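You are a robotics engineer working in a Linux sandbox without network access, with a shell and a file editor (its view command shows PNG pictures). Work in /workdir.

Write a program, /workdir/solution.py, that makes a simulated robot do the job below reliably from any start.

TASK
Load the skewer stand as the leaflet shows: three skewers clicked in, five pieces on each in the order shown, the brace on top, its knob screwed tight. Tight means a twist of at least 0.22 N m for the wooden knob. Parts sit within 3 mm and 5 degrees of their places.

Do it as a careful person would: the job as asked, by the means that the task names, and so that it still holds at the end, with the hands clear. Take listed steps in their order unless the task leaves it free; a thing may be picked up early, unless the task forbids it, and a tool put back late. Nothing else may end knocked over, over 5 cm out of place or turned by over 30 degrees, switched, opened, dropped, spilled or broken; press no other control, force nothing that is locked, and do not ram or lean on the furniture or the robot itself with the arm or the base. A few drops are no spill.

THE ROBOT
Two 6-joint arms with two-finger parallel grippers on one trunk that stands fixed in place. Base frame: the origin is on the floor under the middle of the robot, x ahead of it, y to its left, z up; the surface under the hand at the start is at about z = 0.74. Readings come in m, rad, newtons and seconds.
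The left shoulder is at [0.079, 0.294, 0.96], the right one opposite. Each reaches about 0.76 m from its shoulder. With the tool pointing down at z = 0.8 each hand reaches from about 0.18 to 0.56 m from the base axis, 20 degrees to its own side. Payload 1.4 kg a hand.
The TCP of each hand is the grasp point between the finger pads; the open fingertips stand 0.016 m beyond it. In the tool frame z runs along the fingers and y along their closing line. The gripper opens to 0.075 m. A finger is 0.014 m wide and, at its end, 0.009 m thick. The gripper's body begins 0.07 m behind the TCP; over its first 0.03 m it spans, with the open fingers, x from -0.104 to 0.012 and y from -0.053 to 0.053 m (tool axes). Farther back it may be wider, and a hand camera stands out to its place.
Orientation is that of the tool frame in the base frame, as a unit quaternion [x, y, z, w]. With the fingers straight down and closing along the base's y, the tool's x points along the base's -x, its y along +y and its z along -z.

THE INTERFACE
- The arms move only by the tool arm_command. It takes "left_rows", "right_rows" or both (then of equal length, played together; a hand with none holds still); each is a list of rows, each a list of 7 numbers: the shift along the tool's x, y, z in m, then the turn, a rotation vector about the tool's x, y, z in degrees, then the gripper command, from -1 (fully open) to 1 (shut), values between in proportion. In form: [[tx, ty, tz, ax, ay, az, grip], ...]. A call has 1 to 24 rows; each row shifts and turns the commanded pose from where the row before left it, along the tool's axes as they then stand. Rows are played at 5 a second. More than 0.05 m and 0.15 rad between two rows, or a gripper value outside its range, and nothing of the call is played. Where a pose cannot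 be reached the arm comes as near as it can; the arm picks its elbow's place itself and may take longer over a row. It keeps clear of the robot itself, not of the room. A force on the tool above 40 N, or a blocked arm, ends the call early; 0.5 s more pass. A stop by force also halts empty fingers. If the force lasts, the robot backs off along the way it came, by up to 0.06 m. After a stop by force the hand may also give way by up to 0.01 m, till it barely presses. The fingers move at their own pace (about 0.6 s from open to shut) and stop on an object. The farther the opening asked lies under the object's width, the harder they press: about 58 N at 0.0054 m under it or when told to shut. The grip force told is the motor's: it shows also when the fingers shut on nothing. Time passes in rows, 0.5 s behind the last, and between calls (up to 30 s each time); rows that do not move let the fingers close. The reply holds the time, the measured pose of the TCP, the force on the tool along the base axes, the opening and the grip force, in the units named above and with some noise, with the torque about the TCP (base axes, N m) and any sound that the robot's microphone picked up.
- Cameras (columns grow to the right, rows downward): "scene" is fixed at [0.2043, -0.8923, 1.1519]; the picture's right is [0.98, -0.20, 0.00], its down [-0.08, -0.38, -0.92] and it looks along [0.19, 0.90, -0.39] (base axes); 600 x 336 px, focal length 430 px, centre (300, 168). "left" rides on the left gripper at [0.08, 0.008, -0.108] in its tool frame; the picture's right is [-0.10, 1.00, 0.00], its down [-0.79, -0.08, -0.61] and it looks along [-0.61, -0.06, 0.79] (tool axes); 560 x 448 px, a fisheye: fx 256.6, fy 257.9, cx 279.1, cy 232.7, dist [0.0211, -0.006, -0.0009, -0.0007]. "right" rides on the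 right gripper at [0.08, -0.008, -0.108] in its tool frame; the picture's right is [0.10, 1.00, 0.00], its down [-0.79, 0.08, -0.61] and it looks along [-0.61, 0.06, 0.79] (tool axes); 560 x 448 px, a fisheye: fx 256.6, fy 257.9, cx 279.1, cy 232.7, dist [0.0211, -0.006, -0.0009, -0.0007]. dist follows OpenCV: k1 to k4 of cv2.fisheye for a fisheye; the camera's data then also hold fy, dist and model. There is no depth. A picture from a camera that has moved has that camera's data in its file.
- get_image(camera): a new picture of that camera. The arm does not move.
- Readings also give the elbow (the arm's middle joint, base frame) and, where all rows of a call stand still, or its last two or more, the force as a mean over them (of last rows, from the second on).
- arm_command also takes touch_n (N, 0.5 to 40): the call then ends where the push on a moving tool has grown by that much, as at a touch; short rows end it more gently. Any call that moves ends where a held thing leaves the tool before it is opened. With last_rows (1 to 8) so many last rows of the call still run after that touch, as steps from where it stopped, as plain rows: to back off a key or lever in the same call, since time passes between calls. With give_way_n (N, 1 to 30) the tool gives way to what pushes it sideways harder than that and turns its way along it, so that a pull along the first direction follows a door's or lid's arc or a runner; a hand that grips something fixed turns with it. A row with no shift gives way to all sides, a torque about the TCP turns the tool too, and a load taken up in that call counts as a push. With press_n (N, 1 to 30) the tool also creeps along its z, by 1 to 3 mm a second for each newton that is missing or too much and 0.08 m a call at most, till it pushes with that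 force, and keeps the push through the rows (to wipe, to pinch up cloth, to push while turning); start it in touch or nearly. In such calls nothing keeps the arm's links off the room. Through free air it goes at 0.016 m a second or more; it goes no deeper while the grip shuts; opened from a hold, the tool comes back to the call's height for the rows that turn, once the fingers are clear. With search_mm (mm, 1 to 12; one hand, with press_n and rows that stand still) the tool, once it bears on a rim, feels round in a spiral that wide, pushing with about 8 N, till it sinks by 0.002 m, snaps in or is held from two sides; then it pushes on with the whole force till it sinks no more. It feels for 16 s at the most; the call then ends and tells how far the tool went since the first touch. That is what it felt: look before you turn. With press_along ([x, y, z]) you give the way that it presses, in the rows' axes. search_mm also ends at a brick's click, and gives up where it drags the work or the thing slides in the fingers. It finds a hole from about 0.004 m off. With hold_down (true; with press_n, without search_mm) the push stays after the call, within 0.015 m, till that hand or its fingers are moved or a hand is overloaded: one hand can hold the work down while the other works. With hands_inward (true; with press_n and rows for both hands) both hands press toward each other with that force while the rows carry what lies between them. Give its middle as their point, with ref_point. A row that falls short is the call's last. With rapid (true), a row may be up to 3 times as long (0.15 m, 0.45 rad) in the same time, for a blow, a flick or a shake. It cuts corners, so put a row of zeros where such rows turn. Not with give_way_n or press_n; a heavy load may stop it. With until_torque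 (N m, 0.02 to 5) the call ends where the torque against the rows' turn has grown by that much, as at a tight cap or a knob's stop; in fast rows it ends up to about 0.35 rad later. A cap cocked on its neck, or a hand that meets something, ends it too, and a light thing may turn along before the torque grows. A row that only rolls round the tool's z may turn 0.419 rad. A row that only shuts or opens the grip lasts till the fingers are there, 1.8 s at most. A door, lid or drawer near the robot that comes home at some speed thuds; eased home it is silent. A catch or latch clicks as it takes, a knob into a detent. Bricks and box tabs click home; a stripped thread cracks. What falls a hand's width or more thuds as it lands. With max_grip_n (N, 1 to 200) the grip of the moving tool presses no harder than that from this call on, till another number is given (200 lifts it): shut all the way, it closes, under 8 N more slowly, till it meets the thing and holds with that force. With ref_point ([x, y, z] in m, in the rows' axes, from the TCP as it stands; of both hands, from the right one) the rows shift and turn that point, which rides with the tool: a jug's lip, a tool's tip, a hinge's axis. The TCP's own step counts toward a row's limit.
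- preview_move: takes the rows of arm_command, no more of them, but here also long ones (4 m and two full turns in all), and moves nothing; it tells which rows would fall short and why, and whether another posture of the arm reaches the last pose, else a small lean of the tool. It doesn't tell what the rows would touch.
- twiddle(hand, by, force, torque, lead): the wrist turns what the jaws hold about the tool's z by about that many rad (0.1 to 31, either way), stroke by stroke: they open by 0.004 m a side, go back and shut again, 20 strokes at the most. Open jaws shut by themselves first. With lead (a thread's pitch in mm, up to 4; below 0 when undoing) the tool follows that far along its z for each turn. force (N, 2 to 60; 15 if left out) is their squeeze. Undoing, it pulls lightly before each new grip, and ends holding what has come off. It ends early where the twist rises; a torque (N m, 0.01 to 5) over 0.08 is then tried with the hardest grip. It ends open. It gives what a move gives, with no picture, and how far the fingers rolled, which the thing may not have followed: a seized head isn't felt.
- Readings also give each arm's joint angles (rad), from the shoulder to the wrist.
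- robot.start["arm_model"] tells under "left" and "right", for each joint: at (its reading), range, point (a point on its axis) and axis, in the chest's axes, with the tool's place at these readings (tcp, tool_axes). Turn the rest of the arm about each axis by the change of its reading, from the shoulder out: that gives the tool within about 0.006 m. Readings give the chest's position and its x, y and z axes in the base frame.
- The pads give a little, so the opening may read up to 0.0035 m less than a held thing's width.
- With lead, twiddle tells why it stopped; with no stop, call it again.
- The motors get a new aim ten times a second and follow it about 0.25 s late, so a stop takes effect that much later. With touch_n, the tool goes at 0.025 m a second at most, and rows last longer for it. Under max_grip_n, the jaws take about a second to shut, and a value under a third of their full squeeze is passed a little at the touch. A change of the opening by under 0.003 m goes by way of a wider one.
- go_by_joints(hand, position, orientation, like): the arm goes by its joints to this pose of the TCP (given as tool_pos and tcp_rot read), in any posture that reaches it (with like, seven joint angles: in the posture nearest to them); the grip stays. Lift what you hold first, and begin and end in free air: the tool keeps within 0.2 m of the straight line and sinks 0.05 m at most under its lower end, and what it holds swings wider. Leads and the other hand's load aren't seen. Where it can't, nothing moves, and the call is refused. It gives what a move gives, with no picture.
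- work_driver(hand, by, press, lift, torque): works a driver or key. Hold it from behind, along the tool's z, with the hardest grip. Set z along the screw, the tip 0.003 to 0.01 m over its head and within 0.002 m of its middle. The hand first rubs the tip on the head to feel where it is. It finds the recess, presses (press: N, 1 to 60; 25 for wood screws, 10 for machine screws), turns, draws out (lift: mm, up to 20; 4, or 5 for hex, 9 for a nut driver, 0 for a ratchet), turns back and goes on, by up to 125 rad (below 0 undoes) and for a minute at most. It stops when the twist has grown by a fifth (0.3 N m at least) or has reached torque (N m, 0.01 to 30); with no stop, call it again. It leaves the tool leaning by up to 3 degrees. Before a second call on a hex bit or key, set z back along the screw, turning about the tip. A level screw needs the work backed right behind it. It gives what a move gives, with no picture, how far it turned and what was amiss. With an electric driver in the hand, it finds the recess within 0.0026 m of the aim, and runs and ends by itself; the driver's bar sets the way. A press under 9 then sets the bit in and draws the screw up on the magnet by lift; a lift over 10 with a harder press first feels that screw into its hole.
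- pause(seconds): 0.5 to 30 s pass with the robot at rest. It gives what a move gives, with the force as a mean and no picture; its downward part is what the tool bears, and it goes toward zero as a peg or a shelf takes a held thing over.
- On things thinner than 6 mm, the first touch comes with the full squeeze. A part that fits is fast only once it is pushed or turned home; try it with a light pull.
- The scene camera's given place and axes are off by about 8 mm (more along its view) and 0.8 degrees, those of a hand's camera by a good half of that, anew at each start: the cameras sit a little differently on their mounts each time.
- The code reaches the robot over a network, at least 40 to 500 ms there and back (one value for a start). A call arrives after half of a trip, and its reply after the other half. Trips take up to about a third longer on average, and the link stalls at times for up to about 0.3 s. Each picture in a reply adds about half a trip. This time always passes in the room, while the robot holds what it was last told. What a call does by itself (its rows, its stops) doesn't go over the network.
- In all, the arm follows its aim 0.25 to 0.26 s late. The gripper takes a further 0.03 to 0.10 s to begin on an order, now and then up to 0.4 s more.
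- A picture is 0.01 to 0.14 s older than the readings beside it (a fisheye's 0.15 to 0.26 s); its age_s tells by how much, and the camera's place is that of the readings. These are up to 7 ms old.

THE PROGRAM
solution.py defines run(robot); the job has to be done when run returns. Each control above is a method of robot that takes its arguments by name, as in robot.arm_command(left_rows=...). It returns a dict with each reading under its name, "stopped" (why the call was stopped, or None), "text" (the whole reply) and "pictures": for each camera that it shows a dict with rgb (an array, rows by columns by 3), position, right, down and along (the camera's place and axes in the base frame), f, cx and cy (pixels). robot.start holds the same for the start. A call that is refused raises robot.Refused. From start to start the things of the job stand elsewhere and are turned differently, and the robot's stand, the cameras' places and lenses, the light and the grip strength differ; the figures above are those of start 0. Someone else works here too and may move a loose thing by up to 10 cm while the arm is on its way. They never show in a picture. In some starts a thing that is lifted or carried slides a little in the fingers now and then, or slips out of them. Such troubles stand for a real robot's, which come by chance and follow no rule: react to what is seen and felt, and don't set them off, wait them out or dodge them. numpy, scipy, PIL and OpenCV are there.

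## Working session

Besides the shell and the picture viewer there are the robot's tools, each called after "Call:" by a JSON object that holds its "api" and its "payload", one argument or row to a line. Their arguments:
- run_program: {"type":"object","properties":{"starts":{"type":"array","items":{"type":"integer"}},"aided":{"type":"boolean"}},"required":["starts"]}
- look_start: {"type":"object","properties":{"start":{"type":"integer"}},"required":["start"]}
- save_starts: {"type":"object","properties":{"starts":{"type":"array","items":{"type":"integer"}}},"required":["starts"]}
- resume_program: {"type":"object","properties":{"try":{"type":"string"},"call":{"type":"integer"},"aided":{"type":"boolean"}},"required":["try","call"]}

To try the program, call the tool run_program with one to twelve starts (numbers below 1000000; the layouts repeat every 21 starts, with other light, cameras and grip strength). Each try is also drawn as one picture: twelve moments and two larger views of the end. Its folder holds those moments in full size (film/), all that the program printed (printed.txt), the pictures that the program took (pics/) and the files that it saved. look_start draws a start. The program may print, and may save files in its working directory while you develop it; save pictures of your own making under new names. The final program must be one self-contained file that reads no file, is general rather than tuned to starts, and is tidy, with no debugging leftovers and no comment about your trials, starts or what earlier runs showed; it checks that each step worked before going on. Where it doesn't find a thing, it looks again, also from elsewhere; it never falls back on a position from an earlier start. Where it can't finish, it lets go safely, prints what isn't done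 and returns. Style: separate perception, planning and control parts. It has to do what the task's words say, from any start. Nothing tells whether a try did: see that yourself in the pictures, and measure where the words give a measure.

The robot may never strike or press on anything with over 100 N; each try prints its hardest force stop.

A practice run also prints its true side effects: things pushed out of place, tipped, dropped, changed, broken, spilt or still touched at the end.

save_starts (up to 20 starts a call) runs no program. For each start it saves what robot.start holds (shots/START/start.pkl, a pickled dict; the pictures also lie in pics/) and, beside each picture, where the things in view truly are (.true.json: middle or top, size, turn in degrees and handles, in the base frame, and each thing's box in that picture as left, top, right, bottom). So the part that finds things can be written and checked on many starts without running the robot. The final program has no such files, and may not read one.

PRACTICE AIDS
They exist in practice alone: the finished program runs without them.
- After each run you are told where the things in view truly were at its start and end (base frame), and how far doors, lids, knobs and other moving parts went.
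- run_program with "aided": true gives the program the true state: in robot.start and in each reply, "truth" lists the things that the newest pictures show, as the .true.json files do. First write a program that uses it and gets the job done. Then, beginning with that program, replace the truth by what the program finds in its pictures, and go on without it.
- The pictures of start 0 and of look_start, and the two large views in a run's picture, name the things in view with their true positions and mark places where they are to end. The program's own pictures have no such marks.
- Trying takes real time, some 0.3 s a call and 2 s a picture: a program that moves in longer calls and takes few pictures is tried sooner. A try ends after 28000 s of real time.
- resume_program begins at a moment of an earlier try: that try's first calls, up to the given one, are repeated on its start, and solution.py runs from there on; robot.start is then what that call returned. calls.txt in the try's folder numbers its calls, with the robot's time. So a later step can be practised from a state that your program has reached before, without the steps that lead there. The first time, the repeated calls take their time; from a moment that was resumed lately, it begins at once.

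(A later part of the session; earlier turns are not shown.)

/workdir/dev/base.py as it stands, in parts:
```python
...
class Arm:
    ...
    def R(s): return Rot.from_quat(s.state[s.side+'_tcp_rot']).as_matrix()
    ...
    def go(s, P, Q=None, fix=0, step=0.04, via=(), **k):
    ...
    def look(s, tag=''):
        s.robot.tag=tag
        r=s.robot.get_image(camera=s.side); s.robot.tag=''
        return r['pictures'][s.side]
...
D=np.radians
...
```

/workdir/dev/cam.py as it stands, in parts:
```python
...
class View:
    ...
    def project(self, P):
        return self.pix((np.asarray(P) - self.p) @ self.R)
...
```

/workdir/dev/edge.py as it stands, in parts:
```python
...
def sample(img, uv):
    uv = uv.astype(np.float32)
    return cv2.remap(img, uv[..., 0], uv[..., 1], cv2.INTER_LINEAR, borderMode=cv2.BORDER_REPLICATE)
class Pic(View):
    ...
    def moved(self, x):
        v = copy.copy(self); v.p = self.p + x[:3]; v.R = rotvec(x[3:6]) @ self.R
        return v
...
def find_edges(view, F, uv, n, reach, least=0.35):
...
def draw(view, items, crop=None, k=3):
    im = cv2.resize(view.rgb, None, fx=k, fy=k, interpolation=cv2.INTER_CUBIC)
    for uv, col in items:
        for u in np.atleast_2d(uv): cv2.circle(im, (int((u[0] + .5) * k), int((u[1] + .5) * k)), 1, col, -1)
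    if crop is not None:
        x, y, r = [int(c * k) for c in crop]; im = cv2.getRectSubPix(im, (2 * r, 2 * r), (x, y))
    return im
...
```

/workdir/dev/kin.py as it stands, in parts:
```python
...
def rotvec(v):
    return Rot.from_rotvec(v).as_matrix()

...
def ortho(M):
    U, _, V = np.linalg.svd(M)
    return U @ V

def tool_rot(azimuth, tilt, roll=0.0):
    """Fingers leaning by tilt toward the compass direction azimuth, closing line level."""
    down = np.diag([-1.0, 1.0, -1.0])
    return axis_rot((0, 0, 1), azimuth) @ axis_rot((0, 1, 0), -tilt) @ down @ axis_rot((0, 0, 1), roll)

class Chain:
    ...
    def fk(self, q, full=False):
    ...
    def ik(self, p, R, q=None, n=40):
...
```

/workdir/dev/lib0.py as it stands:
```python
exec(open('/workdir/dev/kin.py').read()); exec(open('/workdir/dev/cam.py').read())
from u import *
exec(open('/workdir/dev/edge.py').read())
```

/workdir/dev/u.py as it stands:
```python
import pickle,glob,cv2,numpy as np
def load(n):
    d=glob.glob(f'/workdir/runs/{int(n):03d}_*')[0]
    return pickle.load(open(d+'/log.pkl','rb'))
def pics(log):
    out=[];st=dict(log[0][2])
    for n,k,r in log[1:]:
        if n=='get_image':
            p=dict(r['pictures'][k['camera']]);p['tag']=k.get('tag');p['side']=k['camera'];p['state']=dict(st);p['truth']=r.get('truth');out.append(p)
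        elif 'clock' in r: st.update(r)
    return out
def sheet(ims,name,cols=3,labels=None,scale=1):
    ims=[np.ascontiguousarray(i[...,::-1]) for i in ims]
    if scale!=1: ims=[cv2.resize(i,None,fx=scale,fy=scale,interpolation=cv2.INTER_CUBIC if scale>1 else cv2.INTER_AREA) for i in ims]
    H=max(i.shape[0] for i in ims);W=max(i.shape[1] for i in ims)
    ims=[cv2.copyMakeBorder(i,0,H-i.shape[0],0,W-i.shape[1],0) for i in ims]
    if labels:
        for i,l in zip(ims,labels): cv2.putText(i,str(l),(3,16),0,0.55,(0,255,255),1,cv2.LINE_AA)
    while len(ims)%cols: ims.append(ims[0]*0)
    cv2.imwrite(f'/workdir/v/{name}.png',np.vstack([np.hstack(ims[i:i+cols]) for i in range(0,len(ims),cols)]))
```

View /workdir/v/a.png

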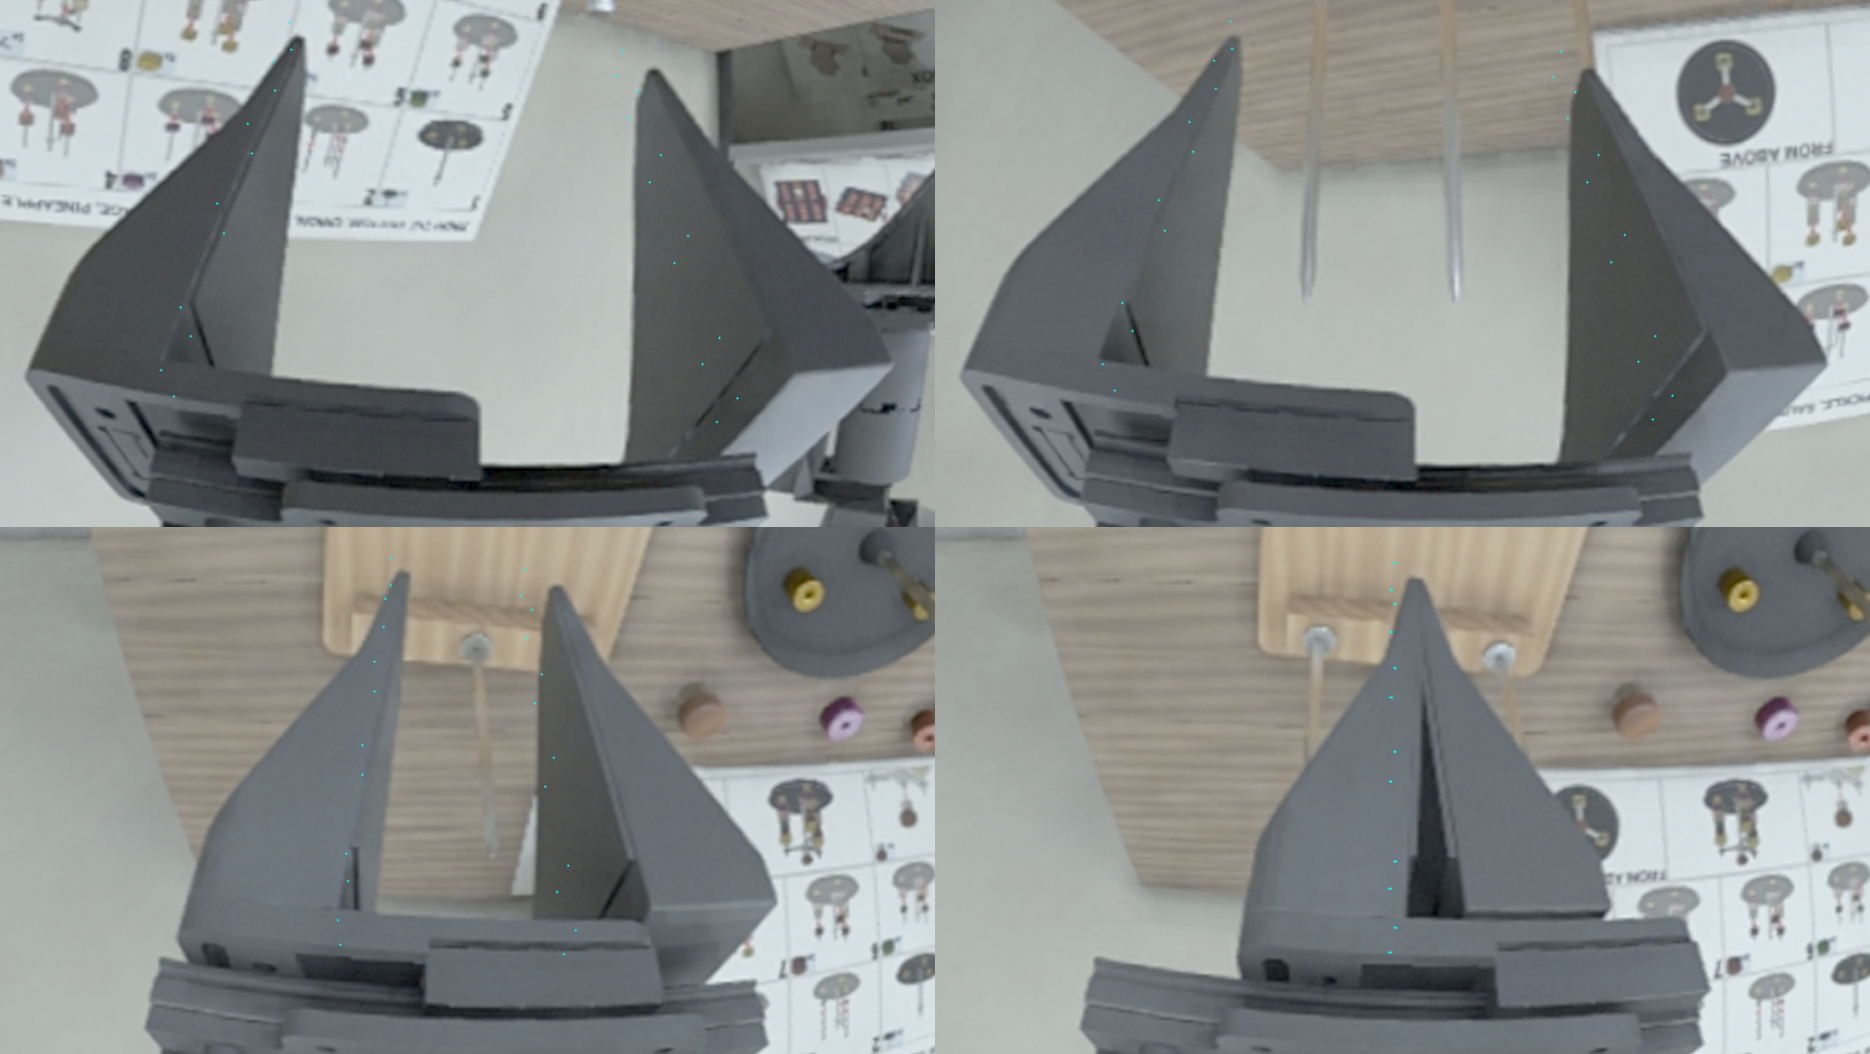

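```bash
cd /workdir/dev; cat > g5.py <<'E'
from lib0 import *
from scipy.sparse import lil_matrix
def nominal(v,side):
    s=1 if side=='left' else -1
    v=copy.copy(v);v.p=np.array([0.08,0.008*s,-0.1083]);a=np.array([-0.6095,-0.0595*s,0.7905]);r=np.array([-0.0975*s,0.9952,0]);v.R=ortho(np.array([r,np.cross(a,r),a]).T);return v
S=[];Rs=[];ps=[]
for s in range(40):
    st=pickle.load(open(f'../shots/{s}/start.pkl','rb'))
    for c in ['left','right']:
        v=Pic(st['pictures'][c]);R=Rot.from_quat(st[c+'_tcp_rot']).as_matrix()
        m=np.diag([1,-1 if c=='right' else 1,1]);Rs.append(m@R.T@v.R@(np.diag([-1,1,1]) if c=='right' else np.eye(3)));ps.append(m@R.T@(v.p-st[c+'_tool_pos']))
        S.append((nominal(v,c),0.075))
print(np.mean(Rs,0).round(4),np.mean(ps,0).round(4))
v=nominal(Pic(pics(load(5))[4]),'right')
px=lambda X,Y:np.array([(X/0.85+300)/3-.5,(Y/0.85+560)/3-.5])
pairs=[((289,240),(634,262)),((299,130),(635,158)),((305,68),(638,97)),((304,43),(647,73)),((299,37),(653,68)),((293,40),(660,72)),((256,110),(697,130)),((165,190),(775,228))]
Vx=[]
for a,b in pairs:
    r=least_squares(lambda x:np.r_[v.project(np.array([x[0],-0.0375-x[1]+0.0045,x[2]]))-px(*a),v.project(np.array([x[0],0.0375+x[1]+0.0045,x[2]]))-px(*b)],[0,0,0]);Vx.append(r.x);print((r.x*1000).round(1),r.fun.round(1))
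Vx=np.array(Vx)*1000
def pts(Vx,gap):
    t=[(k,f) for k,n in enumerate([6,6,4,1,1,7,6]) for f in (np.arange(n)+.5)/n]
    A=np.array([Vx[k]*(1-f)+Vx[k+1]*f for k,f in t])/1000;T=np.array([Vx[k+1]-Vx[k] for k,f in t])/1000
    A[:,1]+=gap/2;m=np.array([1,-1,1])
    return np.vstack([A,A*m]),np.vstack([T,-T*m])
def prj(v,A,T):
    uv=v.project(A);g=v.project(A+0.01*T)-uv;n=np.stack([g[:,1],-g[:,0]],1);return uv,n/np.linalg.norm(n,axis=1)[:,None]
X=[]
for v,g in S:
    A,T=pts(Vx,g);uv,n=prj(v,A,T);r=np.arange(-9,9.1,1.5)/1000;D=np.stack(np.meshgrid(r,r,r),-1).reshape(-1,3)
    U=v.project(A[None]-D[:,None]);sc=np.clip(sample(v.lum,U+2*n)-sample(v.lum,U-2*n),-0.1,0.4).mean(1);X.append(D[np.argmax(sc)]*1000)
X=np.array(X);print(X.mean(0),X.std(0));Vx-=X.mean(0)*[1,0,1];X-=X.mean(0)*[1,0,1]
x=np.r_[Vx.ravel(),X.ravel()];nv=Vx.size;x0=x.copy()
for reach in [3,2,2]:
    E=[]
    for k,(v,g) in enumerate(S):
        w=v.moved(np.r_[x[nv+3*k:nv+3*k+3]/1000,0,0,0]);uv,n=prj(w,*pts(x[:nv].reshape(-1,3),g));e,ok=find_edges(w,-w.lum.astype(np.float32),uv,n,reach,0.25);E.append((e,n,ok))
    def res(x):
        A,T=pts(x[:nv].reshape(-1,3),0.075);d=x[nv:].reshape(-1,3)
        return np.concatenate([((v.project(A-d[k]/1000)-e)*n).sum(1)*ok for k,((v,g),(e,n,ok)) in enumerate(zip(S,E))]+[d.ravel()*0.03,(x-x0)[:nv]*0.05])
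    r=least_squares(res,x,loss='soft_l1',f_scale=0.5,max_nfev=12);x=r.x;print(np.median(np.abs(r.fun[r.fun!=0])))
print(x[:nv].reshape(-1,3).round(1).tolist());d=x[nv:].reshape(-1,3);print(d.mean(0),d.std(0),np.abs(d).max(0),np.linalg.norm(d,axis=1).round(1));print([int(e[2].sum()) for e in E]);print(d[:2])
E
time python3 g5.py
```

```text
[[-9.720e-02 -7.870e-01 -6.092e-01]
 [ 9.953e-01 -7.680e-02 -5.960e-02]
 [ 1.000e-04 -6.121e-01  7.907e-01]] [ 0.0798  0.0078 -0.1084]
[-31.6   2.2 -12.6] [-0.   0.1  0.  -0.1]
[-18.    3.    9.2] [-0.   0.5  0.  -0.5]
[-6.8  2.9 18.9] [-0.   0.3  0.  -0.3]
[ 1.6  2.4 16.6] [-0.   0.2  0.  -0.2]
[ 3.1  3.5 16.7] [-0.   0.1  0.  -0.1]
[ 4.   4.2 13.7] [-0.   0.1  0.  -0.1]
[ 2.8  7.1 -8.2] [ 0.2 -2.7 -0.2  2.9]
[ -1.7  19.8 -29.4] [ 0.1 -0.5 -0.   0.5]
[ 0.24375  0.16875 -3.61875] [4.26540865 2.91434357 4.49808553]
0.20504672057949921
0.17081377809337595
0.15790240620013307
[[-35.1, 2.4, -8.6], [-20.0, 1.4, 7.5], [-8.1, 1.2, 19.0], [1.1, 1.3, 19.4], [7.0, 1.9, 15.1], [2.3, 4.4, 20.3], [1.9, 9.6, -7.1], [1.0, 20.3, -30.5]]
[0.05415315 0.11266638 0.76057174] [4.17559719 2.82519047 5.71692367] [ 9.85622243  7.24825767 20.09827175] [ 6.5 12.7  7.9  7.   5.8 10.1  3.9 11.6  7.1  1.8  4.5  2.3  7.2  9.8
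  2.9  3.8  2.1  1.9  4.   4.5  7.6  8.4  6.6  9.5  7.1  6.6  9.2  5.4
  6.5  9.6  7.5  7.5  2.4  2.   4.2  8.7  8.8  7.3  3.1  6.2  4.1  3.1
  6.4 11.8 12.6  4.1  1.3  7.3  7.8  7.5  9.4  3.   7.   8.9  2.9 10.3
 12.1 22.4  4.4  9.8  8.   3.5  6.9  2.9  4.5 10.2  3.8 11.5  3.   4.4
  6.8 10.1 12.3  9.6 12.7  1.   8.8  5.4  2.9  6.8]
[57, 25, 52, 59, 40, 40, 51, 59, 48, 35, 50, 48, 49, 32, 46, 61, 56, 31, 54, 38, 42, 41, 46, 31, 47, 60, 37, 43, 35, 42, 44, 54, 32, 39, 53, 40, 51, 55, 36, 42, 49, 57, 56, 33, 52, 58, 50, 32, 55, 54, 46, 46, 41, 42, 46, 44, 48, 29, 40, 35, 52, 44, 44, 42, 33, 26, 41, 37, 46, 34, 46, 47, 49, 26, 59, 35, 50, 42, 46, 59]
[[ 4.76796185  2.68170477  3.5412083 ]
 [ 3.23057869 -3.94293304 11.67983748]]
real	1m13.598s
user	1m15.624s
sys	0m1.892s
```

```bash
cd /workdir/dev; cat > g6.py <<'E'
from lib0 import *
def nominal(v,side):
    s=1 if side=='left' else -1
    v=copy.copy(v);v.p=np.array([0.0798,0.0078*s,-0.1084]);a=np.array([-0.6092,-0.0596*s,0.7907]);r=np.array([-0.0972*s,0.9953,0]);v.R=ortho(np.array([r,np.cross(a,r),a]).T);return v
P=pics(load(5))
S=[(nominal(Pic(P[i]),P[i]['side']),P[i]['state'][P[i]['side']+'_finger_gap'],int(P[i]['side']=='left')) for i in [4,10,7,12,13,15,16,18,19,20,21,22,25,26,27,28,29,30,31,32,33]]
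# inner edge (3 segs), tip (2), outer (3)
Vx=np.array([[-26,0,-16],[-17,0,2],[-7,0,14],[-1,0.3,16],[3,1.3,16],[4,2.6,14],[5,5.5,0],[6,9.5,-11],[7,19,-31]],float)
N=[5,6,4,1,1,5,4,7]
def pts(Vx,gap):
    t=[(k,f) for k,n in enumerate(N) for f in (np.arange(n)+.5)/n]
    A=np.array([Vx[k]*(1-f)+Vx[k+1]*f for k,f in t])/1000;T=np.array([Vx[k+1]-Vx[k] for k,f in t])/1000
    use=np.array([k>=(0 if gap>0.045 else 4 if gap>0.005 else 5) for k,f in t])
    A[:,1]+=gap/2;m=np.array([1,-1,1])
    return np.vstack([A,A*m]),np.vstack([T,-T*m]),np.r_[use,use]
def prj(v,A,T,use=None):
    uv=v.project(A);g=v.project(A+0.01*T)-uv;n=np.stack([g[:,1],-g[:,0]],1);return uv,n/np.linalg.norm(n,axis=1)[:,None]
r=np.arange(-12,12.1,1)/1000;D=np.stack(np.meshgrid(r,r,r),-1).reshape(-1,3);sc=np.zeros((2,len(D)))
for v,g,c in S:
    A,T,use=pts(Vx,g);uv,n=prj(v,A,T);U=v.project(A[None]-D[:,None]);sc[c]+=(np.clip(sample(v.lum,U+1.5*n)-sample(v.lum,U-1.5*n),-0.1,0.4)*use).mean(1)
X=D[sc.argmax(1)]*1000;print(X)
x=np.r_[Vx.ravel(),X.ravel()];nv=Vx.size;x0=x.copy()
W=np.full(Vx.shape,0.3);W[3:5,2]=5;W[4,0]=5
for reach in [3,2,2,1.5]:
    E=[]
    for v,g,k in S:
        w=v.moved(np.r_[x[nv+3*k:nv+3*k+3]/1000,0,0,0]);A,T,use=pts(x[:nv].reshape(-1,3),g);uv,n=prj(w,A,T);e,ok=find_edges(w,-w.lum.astype(np.float32),uv,n,reach,0.25);E.append((e,n,ok&use))
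    def res(x):
        d=x[nv:].reshape(-1,3)
        return np.concatenate([((v.project(pts(x[:nv].reshape(-1,3),g)[0]-d[k]/1000)-e)*n).sum(1)*ok for (v,g,k),(e,n,ok) in zip(S,E)]+[(x-x0)[:nv]*W.ravel()])
    r=least_squares(res,x,loss='soft_l1',f_scale=0.5,max_nfev=30);x=r.x;print(np.median(np.abs(r.fun[r.fun!=0])))
Vx=x[:nv].reshape(-1,3);print(Vx.round(1).tolist());d=x[nv:].reshape(-1,3);print(d)
ims=[]
for j in [1,8,15,19]:
    v,g,k=S[j];w=v.moved(np.r_[d[k]/1000,0,0,0]);A,T,use=pts(Vx,g);ims.append(draw(w,[(w.project(A[use]),(0,255,255))],None,4)[760:1200,600:1600])
sheet(ims,'a',2,scale=0.8)
E
time python3 g6.py
```

```text
[[ 1. -4.  7.]
 [ 7.  2.  7.]]
0.18197631363418743
0.1745880018761049
0.20187299522356317
0.18815766018594762
[[-32.9, 0.7, -11.4], [-19.7, -0.3, 3.0], [-7.5, -0.7, 14.3], [-5.9, -0.7, 16.0], [3.0, -0.5, 16.0], [4.5, 1.5, 17.6], [3.5, 5.4, 0.7], [3.9, 7.0, -9.6], [3.4, 16.6, -31.7]]
[[-3.91368244 -3.96046466  7.71529506]
 [ 2.19230861  2.29799872  6.7458765 ]]
real	0m26.290s
user	0m28.963s
sys	0m0.551s
```

View /workdir/v/a.png

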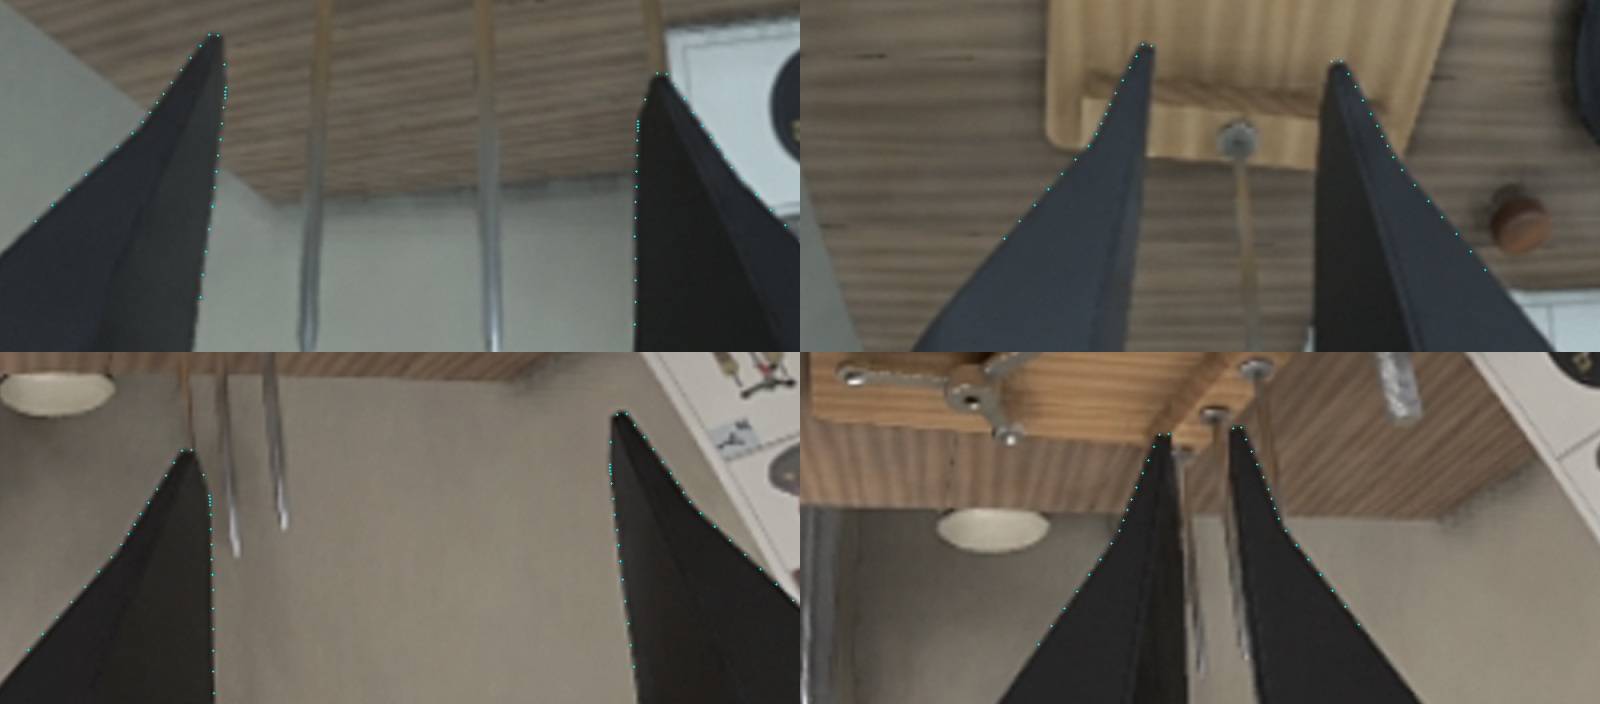

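```bash
cd /workdir/dev; cat > g7.py <<'E'
src=open('g6.py').read();exec(src[:src.index('r=np.arange(-12')])
Vx=np.array([[-32.9, 0.7, -11.4], [-19.7, -0.3, 3.0], [-7.5, -0.7, 14.3], [-5.9, -0.7, 16.0], [3.0, -0.5, 16.0], [4.5, 1.5, 17.6], [3.5, 5.4, 0.7], [3.9, 7.0, -9.6], [3.4, 16.6, -31.7]])
out=[]
for s in range(40):
    st=pickle.load(open(f'../shots/{s}/start.pkl','rb'))
    for c in ['left','right']:
        v=nominal(Pic(st['pictures'][c]),c);A,T,use=pts(Vx,0.075);uv,n=prj(v,A,T)
        g=np.stack(np.meshgrid(np.arange(-12,12.1,1),np.arange(-12,12.1,1),np.arange(-21,21.1,3)),-1).reshape(-1,3)/1000;D=g@v.R.T
        U=v.project(A[None]-D[:,None]);sc=np.clip(sample(v.lum,U+1.5*n)-sample(v.lum,U-1.5*n),-0.1,0.3).mean(1);d=D[sc.argmax()]
        for reach in (3,2):
            uv,n=prj(v,A-d,T);e,ok=find_edges(v,-v.lum.astype(np.float32),uv,n,reach,0.25)
            r=least_squares(lambda d:((v.project(A-d)-e)*n).sum(1)[ok],d,loss='cauchy',f_scale=0.5,x_scale=0.001);d=r.x
        out.append(np.r_[d*1000,v.R.T@d*1000,ok.sum(),np.median(np.abs(r.fun))])
out=np.array(out);np.set_printoptions(suppress=True,precision=2);print(out[:8]);g=out[out[:,6]>45];print(len(g),g.mean(0),g.std(0),np.abs(g).max(0),sep='\n')
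E
python3 g7.py; cat > g8.py <<'E'
from lib0 import *
np.set_printoptions(suppress=True,precision=2,linewidth=200)
P=pics(load(5));pose=pickle.load(open('pose5b.pkl','rb'));st0=pickle.load(open('../shots/0/start.pkl','rb'))
for sd,mount in [('right',[-3.9,-4,7.7]),('left',[2.2,2.3,6.7])]:
    ch=Chain(st0['arm_model'][sd],np.array([0,0,0.96]));D=[]
    for i,x in pose.items():
        if P[i]['side']!=sd: continue
        st=P[i]['state'];q=np.delete(st[sd+'_joint angles'],2);v=View(P[i]);R=Rot.from_quat(st[sd+'_tcp_rot']).as_matrix();tp=np.array(st[sd+'_tool_pos'])
        p,Rk,pts,axs=ch.fk(q,True)
        # true tcp error
        dR=rotvec(x[3:]);e=v.p+x[:3]-dR@(v.p-tp+R@mount/1000)-tp
        J=np.vstack([np.cross(axs,p-pts).T,axs.T])
        com=[(pts[1]+pts[2])/2,(pts[2]+pts[3])/2,pts[4],pts[5]+R[:,2]*0.04];m=[1.4,1.0,0.7,0.8]
        tau=np.array([sum(np.cross(c-pts[j],[0,0,-9.81*mm])@axs[j] for k,(c,mm) in enumerate(zip(com,m)) if k+1>=min(j,4)) for j in range(6)])
        D.append((J,np.r_[e,x[3:]],tau,R))
        print(sd,P[i]['tag'].ljust(6),'fk-read',(p-tp)*1000,'err',e*1000,np.degrees(x[3:]),'dq',np.degrees(np.linalg.solve(J,np.r_[e,x[3:]])),'tau',tau[1:5])
    w=np.r_[[1000]*3,[57.3*3]*3]
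    for name,cols in [('offsets',lambda J,t,R:J),('off+sag',lambda J,t,R:np.c_[J,J[:,1:4]*t[1:4]]),('+mount',lambda J,t,R:np.c_[J,J[:,1:4]*t[1:4],np.r_[R*0.1,0*R],np.r_[0*R,R*0.3]])]:
        A=np.vstack([cols(J,t,R)*w[:,None] for J,e,t,R in D]);b=np.concatenate([e*w for J,e,t,R in D])
        x=np.linalg.solve(A.T@A+np.eye(A.shape[1])/0.03**2,A.T@b);r=(A@x-b).reshape(-1,6)/[1,1,1,3,3,3];print(name,np.degrees(x),'rms',r.std(0))
E
python3 g8.py
```

```text
[[ 2.4   2.29  6.46  2.05 -6.02  3.51 59.    0.17]
 [-3.93 -3.87  7.8  -4.24 -1.98  8.33 31.    0.14]
 [-8.46 -3.07  5.84 -2.23  3.31  9.96 53.    0.13]
 [-7.75 -0.76  6.49 -1.51  2.07  9.81 63.    0.13]
 [-0.08  3.49 -5.6   3.48  3.22 -4.59 49.    0.32]
 [-9.8   3.57  7.73  2.6   3.26 12.3  44.    0.2 ]
 [-0.18  1.57  0.36  1.58 -0.2   0.3  56.    0.12]
 [-1.89  3.51 13.64  3.31 -6.59 12.15 65.    0.12]]
59
[-2.31  0.5   2.84  0.56  0.07  3.65 53.44  0.17]
[3.71 2.57 5.19 2.55 2.77 5.75 5.92 0.07]
[11.5   6.68 14.82  6.47  6.59 15.01 66.    0.46]
right a      fk-read [ 0.07 -0.09  0.14] err [-2.   -2.58  1.01] [ 0.94  0.88 -2.21] dq [-1.14 -0.53  0.57  0.3  -1.24  1.07] tau [ 6.81  5.22  0.27 -0.  ]
right b      fk-read [ 0.2  -0.36 -0.22] err [-4.87 -2.43 -0.3 ] [ 1.31  1.26 -1.75] dq [-0.79 -0.87  1.39  0.11 -1.56  1.23] tau [ 9.1   5.43  0.54 -0.05]
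right c      fk-read [-0.07 -0.25 -0.16] err [-3.41 -6.22 -0.87] [ 0.92  1.59 -2.05] dq [-1.3  -0.43  0.83  0.56 -1.41  1.  ] tau [9.15 5.5  0.55 0.  ]
right d      fk-read [ 0.29 -0.14  0.08] err [-5.42 -3.41 -3.04] [ 1.48  1.74 -1.12] dq [-1.13 -0.36  0.79  0.63 -1.72  0.96] tau [6.37 5.96 1.06 0.05]
right e      fk-read [ 0.08 -0.19  0.14] err [-4.48 -5.83 -4.52] [ 1.54  1.87 -0.78] dq [-2.   -0.53  0.85  0.76 -2.37  0.66] tau [3.43 6.25 1.38 0.04]
right f      fk-read [ 0.08 -0.22  0.12] err [-3.81 -2.46 -0.44] [ 1.31  1.62 -1.52] dq [-1.33  0.32 -0.25  1.22 -1.45  0.54] tau [4.89 5.56 0.63 0.15]
right g      fk-read [0.31 0.01 0.02] err [-0.56  5.45  0.49] [ 1.7   0.26 -1.93] dq [-0.16  0.3  -0.41  0.82 -1.56  1.77] tau [ 5.97  5.21  0.28 -0.  ]
right brace  fk-read [-0.01 -0.1   0.19] err [0.19 2.41 2.29] [ 1.72  0.52 -1.94] dq [-0.71  0.6  -1.2   1.61 -1.5   1.22] tau [ 5.76  4.48  0.26 -0.  ]
right brace2 fk-read [0.02 0.04 0.06] err [-1.76  2.44 -0.63] [ 2.29  0.59 -1.47] dq [-0.98  0.68 -0.63  1.2  -1.66  1.07] tau [4.05 4.56 0.78 0.07]
right skew   fk-read [-0.35  0.12 -0.13] err [-2.89  1.23 -2.05] [ 2.5   0.5  -1.27] dq [-1.23  0.5  -0.17  0.79 -1.88  1.13] tau [4.22 5.32 1.06 0.09]
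right h      fk-read [0.06 0.49 0.2 ] err [-1.18  0.61  0.45] [ 2.02  0.79 -1.96] dq [-1.04  0.94 -1.1   1.41 -1.56  1.19] tau [5.84 5.5  0.55 0.03]
right knob   fk-read [ 0.01  0.62 -0.37] err [-6.17 -1.31 -1.87] [ 1.91  0.62 -2.12] dq [-0.98 -1.25  2.31 -0.65 -1.75  1.46] tau [ 9.38  5.48  0.55 -0.01]
right knob2  fk-read [-0.12  0.32 -0.07] err [-3.78 -4.02 -1.53] [ 1.78  1.58 -1.79] dq [-1.18  0.2  -0.18  1.21 -1.71  1.26] tau [10.11  5.51  0.83 -0.  ]
right leaf   fk-read [-0.03 -0.31  0.28] err [-11.57  -0.33   1.31] [ 1.41  0.8  -1.71] dq [-0.25 -2.4   3.26 -0.32 -0.77  1.97] tau [10.09  5.89  0.96  0.  ]
right i      fk-read [-0.09  0.55 -0.16] err [-6.76 -3.05 -3.27] [ 1.8   0.78 -1.83] dq [-0.96 -1.46  2.66 -0.78 -1.55  1.46] tau [ 8.65  5.73  0.8  -0.05]
right j      fk-read [-0.12 -0.09  0.22] err [0.27 2.88 1.66] [ 1.9   0.3  -2.07] dq [-0.67  0.89 -1.28  1.43 -1.6   1.4 ] tau [5.71 5.23 0.28 0.  ]
offsets [-0.94 -0.01  0.03  0.98 -1.49  1.22] rms [3.09 1.84 1.38 0.17 0.3  0.18]
off+sag [-0.95  0.01 -1.68  0.57 -1.5   1.21 -0.01  0.32  0.62] rms [2.42 1.85 1.29 0.19 0.39 0.18]
+mount [-0.52  0.36 -1.58  0.82 -1.25  1.44 -0.02  0.24  0.68  0.28 -1.22 -0.14 -0.58 -1.2   0.62] rms [2.12 1.97 1.23 0.21 0.36 0.18]
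left la     fk-read [-0.08 -0.36  0.16] err [-0.22  7.58  3.51] [ 1.8   1.65 -4.98] dq [-0.03  1.76 -3.2   3.65  0.97 -5.02] tau [ 9.7   5.22  0.28 -0.  ]
left lc     fk-read [-0.17 -0.13 -0.06] err [-2.65  6.76 -3.79] [ 4.28  1.26 -3.91] dq [ 0.29  1.06 -1.58  3.23  1.19 -4.86] tau [ 7.77  4.92  1.08 -0.01]
left ld     fk-read [-0.34 -0.08 -0.31] err [-1.82  6.38 -8.02] [ 5.26  0.95 -2.9 ] dq [ 0.36  1.24 -1.29  2.8   1.31 -4.95] tau [ 6.69  4.55  1.39 -0.02]
left le     fk-read [ 0.33  0.44 -0.01] err [ 0.91 10.41 -5.91] [ 4.46 -0.34 -3.85] dq [-0.34  0.96 -0.85  2.47  0.74 -5.62] tau [7.7  6.08 1.18 0.02]
offsets [ 0.03  1.04 -1.28  2.74  0.99 -5.08] rms [1.75 1.57 1.95 0.13 0.17 0.12]
off+sag [ 0.03  2.33 -1.97  2.1   1.   -5.09 -0.16  0.11  0.75] rms [1.04 1.3  0.84 0.09 0.3  0.12]
+mount [-0.17  3.05 -2.24  1.87  0.78 -4.82 -0.21  0.16  0.37  0.5  -0.32 -1.4  -0.46  0.93  1.48] rms [0.65 1.3  0.67 0.1  0.18 0.12]
```

```bash
cd /workdir
cat > dev/e3.py <<'E'
def main(robot,L,R):
    rng=np.random.default_rng(0)
    R.go([0.3,-0.15,1.0]);R.go([0.43,-0.07,0.99],tool_rot(D(30),D(25)))
    L.go([0.38,0.15,0.85],tool_rot(D(-20),D(25)))
    for i in range(70):
        rows=[]
        for A in (L,R):
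            s=[0.001,0.003,0.006][i%3]
            rows.append([[*(rng.normal(size=3)*s),*(rng.normal(size=3)*s*100),-1]])
        robot.arm_command(left_rows=rows[0],right_rows=rows[1])
        if i%10==9: robot.pause(seconds=1)
        if i%10==4: robot.arm_command(left_rows=[[0]*6+[-1]],right_rows=[[0]*6+[-1]])
        if i%10==0: L.look();R.look()
E
cat dev/kin.py dev/base.py dev/e3.py > solution.py
```

```text
(no output)
```

Call:
{"api": "run_program", "payload": {
  "starts": [0,6]
}}

```text
start 0: the program ran to its end; ended at 108 s after 101 calls; force stops 0; side effects: none; picture: runs/006_start0/film.png
truly, at the start (base frame, m): skewer stand middle [0.365, -0.12, 0.831], turned -90.0 degrees; three-armed brace middle [0.282, -0.38, 0.773], turned -94.0 degrees; red onion piece middle [0.273, 0.31, 0.749], turned -139.0 degrees; red onion piece middle [0.554, 0.164, 0.754], turned 95.0 degrees; red onion piece middle [0.523, -0.075, 0.749], turned 141.0 degrees; pork cube middle [0.387, 0.277, 0.753], turned -17.0 degrees; pork cube middle [0.504, 0.086, 0.763], turned -90.0 degrees; pork cube middle [0.433, 0.21, 0.763], turned -72.0 degrees; pickle chunk middle [0.332, 0.233, 0.759], turned 105.0 degrees; pickle chunk middle [0.421, 0.028, 0.749], turned 18.0 degrees; pickle chunk middle [0.501, 0.169, 0.759], turned -7.0 degrees; smoked sausage chunk middle [0.532, 0.03, 0.756], turned -173.0 degrees; smoked sausage chunk middle [0.436, 0.083, 0.761], turned 81.0 degrees; smoked sausage chunk middle [0.444, 0.149, 0.761], turned -100.0 degrees; pineapple chunk middle [0.213, 0.287, 0.75], turned 79.0 degrees; pineapple chunk middle [0.469, 0.277, 0.75], turned -141.0 degrees
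truly, at the end (base frame, m): skewer stand middle [0.365, -0.12, 0.831], turned -90.0 degrees; three-armed brace middle [0.282, -0.38, 0.773], turned -94.0 degrees; red onion piece middle [0.273, 0.31, 0.749], turned -139.0 degrees; red onion piece middle [0.554, 0.164, 0.754], turned 95.0 degrees; red onion piece middle [0.523, -0.075, 0.749], turned 141.0 degrees; pork cube middle [0.387, 0.277, 0.753], turned -17.0 degrees; pork cube middle [0.504, 0.086, 0.763], turned -90.0 degrees; pork cube middle [0.433, 0.21, 0.763], turned -72.0 degrees; pickle chunk middle [0.332, 0.233, 0.759], turned 105.0 degrees; pickle chunk middle [0.421, 0.028, 0.749], turned 18.0 degrees; pickle chunk middle [0.501, 0.169, 0.759], turned -7.0 degrees; smoked sausage chunk middle [0.532, 0.03, 0.756], turned -173.0 degrees; smoked sausage chunk middle [0.436, 0.083, 0.761], turned 81.0 degrees; smoked sausage chunk middle [0.444, 0.149, 0.761], turned -100.0 degrees; pineapple chunk middle [0.213, 0.287, 0.75], turned 79.0 degrees; pineapple chunk middle [0.469, 0.277, 0.75], turned -141.0 degrees

start 6: the program ran to its end; ended at 84 s after 101 calls; force stops 0; side effects: none; picture: runs/006_start6/film.png
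truly, at the start (base frame, m): skewer stand middle [0.415, -0.12, 0.831], turned -90.0 degrees; three-armed brace middle [0.333, -0.378, 0.773], turned -92.0 degrees; red onion piece middle [0.366, 0.085, 0.759], turned -91.0 degrees; red onion piece middle [0.656, 0.132, 0.749], turned -78.0 degrees; red onion piece middle [0.31, 0.294, 0.749], turned 93.0 degrees; pork cube middle [0.379, 0.247, 0.763], turned -65.0 degrees; pork cube middle [0.578, 0.071, 0.763], turned 146.0 degrees; pork cube middle [0.639, 0.203, 0.753], turned 40.0 degrees; pickle chunk middle [0.479, 0.119, 0.759], turned -18.0 degrees; pickle chunk middle [0.574, -0.014, 0.749], turned 22.0 degrees; pickle chunk middle [0.548, 0.218, 0.759], turned -2.0 degrees; smoked sausage chunk middle [0.467, 0.272, 0.751], turned 139.0 degrees; smoked sausage chunk middle [0.455, 0.021, 0.751], turned 71.0 degrees; smoked sausage chunk middle [0.508, 0.029, 0.751], turned -68.0 degrees; pineapple chunk middle [0.541, 0.292, 0.75], turned -72.0 degrees; pineapple chunk middle [0.58, 0.165, 0.76], turned 27.0 degrees
truly, at the end (base frame, m): skewer stand middle [0.415, -0.12, 0.831], turned -90.0 degrees; three-armed brace middle [0.333, -0.378, 0.773], turned -92.0 degrees; red onion piece middle [0.366, 0.085, 0.759], turned -91.0 degrees; red onion piece middle [0.656, 0.132, 0.749], turned -78.0 degrees; red onion piece middle [0.31, 0.294, 0.749], turned 93.0 degrees; pork cube middle [0.379, 0.247, 0.763], turned -65.0 degrees; pork cube middle [0.578, 0.071, 0.763], turned 146.0 degrees; pork cube middle [0.639, 0.203, 0.753], turned 40.0 degrees; pickle chunk middle [0.479, 0.119, 0.759], turned -18.0 degrees; pickle chunk middle [0.574, -0.014, 0.749], turned 22.0 degrees; pickle chunk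 middle [0.548, 0.218, 0.759], turned -2.0 degrees; smoked sausage chunk middle [0.467, 0.272, 0.751], turned 139.0 degrees; smoked sausage chunk middle [0.455, 0.021, 0.751], turned 71.0 degrees; smoked sausage chunk middle [0.508, 0.029, 0.751], turned -68.0 degrees; pineapple chunk middle [0.541, 0.292, 0.75], turned -72.0 degrees; pineapple chunk middle [0.58, 0.165, 0.76], turned 27.0 degrees
```

```bash
cd /workdir/dev; sed -i 's|def load(n):|def load(n,s=""):|; s|{int(n):03d}_\*|{int(n):03d}_*{"start%s"%s if s!="" else ""}|' u.py; python3 - <<'E'
s=open('u.py').read()
s=s.replace("""glob.glob(f'/workdir/runs/{int(n):03d}_*{"start%s"%s if s!="" else ""}')[0]""","""glob.glob('/workdir/runs/%03d_*%s'%(n,'start%s'%s if s!='' else ''))[0]""")
open('u.py','w').write(s)
E
cat > g9.py <<'E'
from lib0 import *
np.set_printoptions(suppress=True,precision=2,linewidth=200)
st0=pickle.load(open('../shots/0/start.pkl','rb'))
img=np.full((1200,1800,3),255,np.uint8)
for ci,(s,sd) in enumerate([(0,'right'),(6,'left')]):
    log=load(6,s);st=log[0][2];ch=Chain(st0['arm_model'][sd],np.array([0,0,0.96]))
    p=np.array(st[sd+'_tool_pos']);R=Rot.from_quat(st[sd+'_tcp_rot']).as_matrix();qc=ch.q0;Q=[];C=[]
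    for n,k,r in log[1:]:
        if n=='get_image':
            if k['camera']==sd:
                v=View(r['pictures'][sd]);print('cam',Rm.T@(v.p-pm)*1000,(Rm.T@v.R)[:,2]*1000)
            continue
        for w in k.get(sd+'_rows',[]): p=p+R@w[:3];R=R@rotvec(np.radians(w[3:6]))
        qc,_=ch.ik(p,R,qc);pm=np.array(r[sd+'_tool_pos']);Rm=Rot.from_quat(r[sd+'_tcp_rot']).as_matrix()
        Q.append(np.delete(r[sd+'_joint angles'],2));C.append(qc)
    Q=np.array(Q)[4:]*1000;C=np.array(C)[4:]*1000
    print(sd,'mean',(C-Q).mean(0),'sd',(C-Q).std(0),'range',np.ptp(C-Q,axis=0))
    for j in range(6):
        m=C[:,j].mean();sc=min(6,90/np.abs(C[:,j]-m).max())
        for A,col in ((C,(255,0,0)),(Q,(0,0,255))):
            cv2.polylines(img,[np.c_[ci*900+np.arange(len(A))*10+20,100+200*j-(A[:,j]-m)*sc].astype(np.int32)],False,col,1,cv2.LINE_AA)
        cv2.line(img,(ci*900+10,100+200*j),(ci*900+10,int(100+200*j-10*sc)),(0,0,0),3)
sheet([img],'a',1)
E
python3 g9.py
```

```text
cam [  79.69   -6.98 -108.64] [-609.31   59.56  790.69]
cam [  79.51   -6.79 -108.59] [-607.26   55.96  792.53]
cam [  79.97   -5.94 -108.63] [-607.75   58.38  791.98]
cam [  79.74   -6.49 -108.68] [-608.83   56.85  791.26]
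cam [  79.88   -6.83 -108.82] [-608.66   57.69  791.33]
cam [  79.7    -6.82 -108.52] [-609.46   57.18  790.75]
cam [  79.58   -6.87 -108.36] [-609.21   57.89  790.89]
right mean [ 0.56 -3.3  -1.79  0.48 -0.5   1.04] sd [ 4.77 13.89 11.05  8.47  6.61  5.13] range [17.09 46.46 44.83 34.89 26.17 18.35]
cam [  80.2     7.42 -108.75] [-608.37  -59.25  791.44]
cam [  80.49    7.6  -108.62] [-610.04  -59.82  790.11]
cam [  80.59    7.84 -108.4 ] [-609.98  -60.76  790.08]
cam [  80.49    7.47 -108.75] [-608.29  -59.87  791.46]
cam [  80.47    7.17 -108.78] [-609.81  -58.58  790.38]
cam [  80.34    7.56 -108.57] [-609.4   -60.47  790.55]
cam [  80.5     7.35 -108.56] [-608.77  -59.36  791.12]
left mean [ 0.68 -3.83 -1.33 -1.12  4.5   1.62] sd [4.67 9.01 7.87 6.56 6.23 5.03] range [17.32 30.21 25.68 25.2  24.58 19.87]
```

View /workdir/v/a.png

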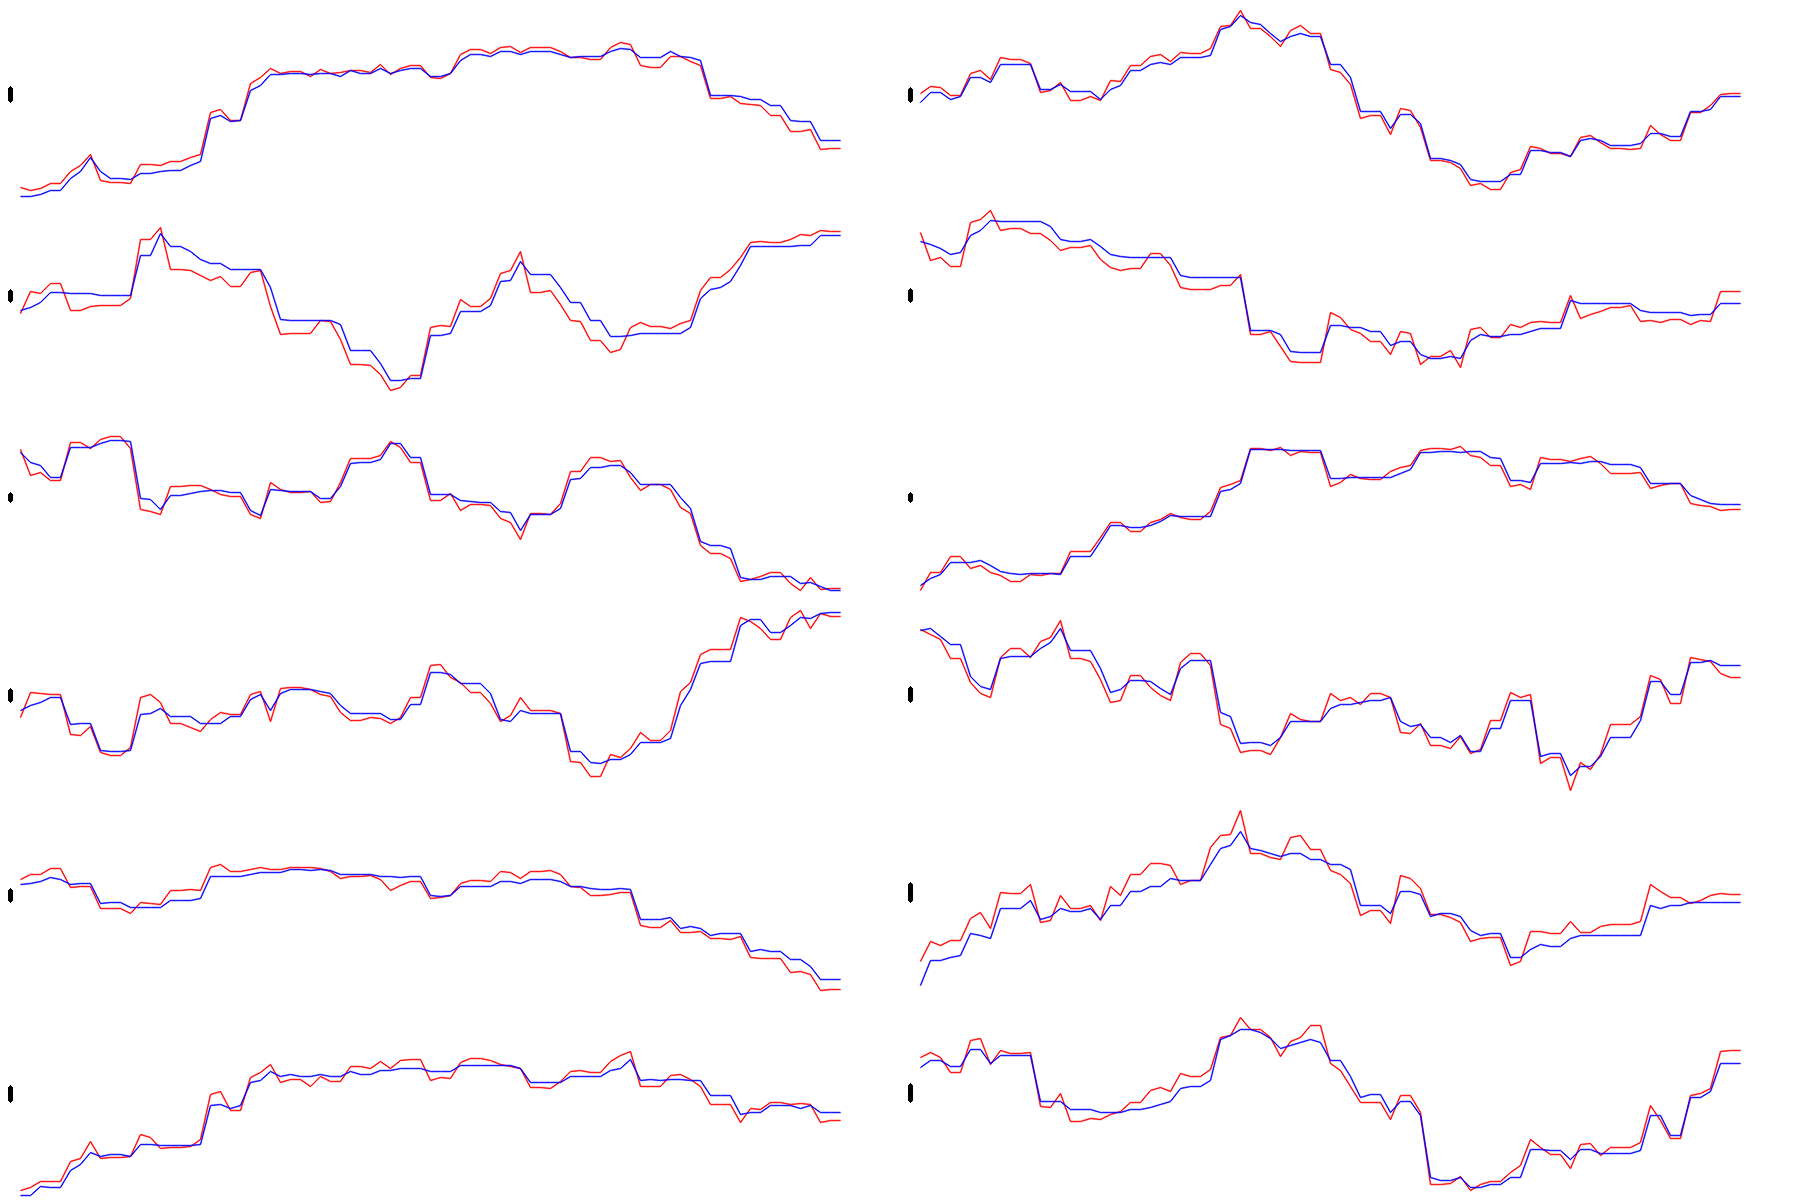

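```bash
cd /workdir/dev; cat > g10.py <<'E'
from lib0 import *
np.set_printoptions(suppress=True,precision=2,linewidth=200)
st0=pickle.load(open('../shots/0/start.pkl','rb'))
img=np.full((1200,1800,3),255,np.uint8)
for ci,(s,sd) in enumerate([(0,'right'),(0,'left'),(6,'right'),(6,'left')]):
    log=load(6,s);st=log[0][2];ch=Chain(st0['arm_model'][sd],np.array([0,0,0.96]))
    p=np.array(st[sd+'_tool_pos']);R=Rot.from_quat(st[sd+'_tcp_rot']).as_matrix();qc=ch.q0;Q=[];C=[];Z=[];Pp=[]
    for n,k,r in log[1:]:
        if n=='get_image': continue
        for w in k.get(sd+'_rows',[]): p=p+R@w[:3];R=R@rotvec(np.radians(w[3:6]))
        qc,_=ch.ik(p,R,qc)
        Q.append(np.delete(r[sd+'_joint angles'],2));C.append(qc);Z.append(n=='pause' or not any(k.get(sd+'_rows',[[1]])[0][:6]));Pp.append(r[sd+'_tool_pos'])
    Q=np.array(Q)[4:]*1000;C=np.array(C)[4:]*1000;Z=np.array(Z)[5:];dP=np.diff(np.array(Pp)[4:],axis=0)*1000
    print('creep',np.linalg.norm(dP[Z],axis=1))
    for j in range(6):
        ox,oy=150+300*j,150+300*ci
        cv2.line(img,(ox-140,oy),(ox+140,oy),(200,200,200));cv2.line(img,(ox,oy-140),(ox,oy+140),(200,200,200))
        for g in (-20,-10,10,20): cv2.line(img,(ox-140,oy+5*g),(ox+140,oy+5*g),(230,230,230))
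        for a,b,z in zip(Q[1:,j]-Q[:-1,j],C[1:,j]-Q[1:,j],Z):
            cv2.circle(img,(int(ox+np.clip(a*3,-140,140)),int(oy-b*5)),2,(255,0,0) if z else (0,0,255),-1)
sheet([img],'a',1,scale=0.85)
E
python3 g10.py
```

```text
creep [0.14 0.3  0.14 1.08 0.1  0.28 0.24 0.22 0.14 0.1  0.1  0.22 0.22 0.14]
creep [0.17 0.24 0.14 0.17 0.14 0.14 0.14 0.14 0.1  0.22 0.1  0.42 0.14 0.17]
creep [0.1  0.1  0.22 0.47 0.   0.1  0.1  0.22 0.22 0.14 0.1  0.24 0.22 0.14]
creep [0.35 0.24 0.22 0.3  0.1  0.   0.1  0.1  0.22 0.2  0.   0.3  0.1  0.14]
```

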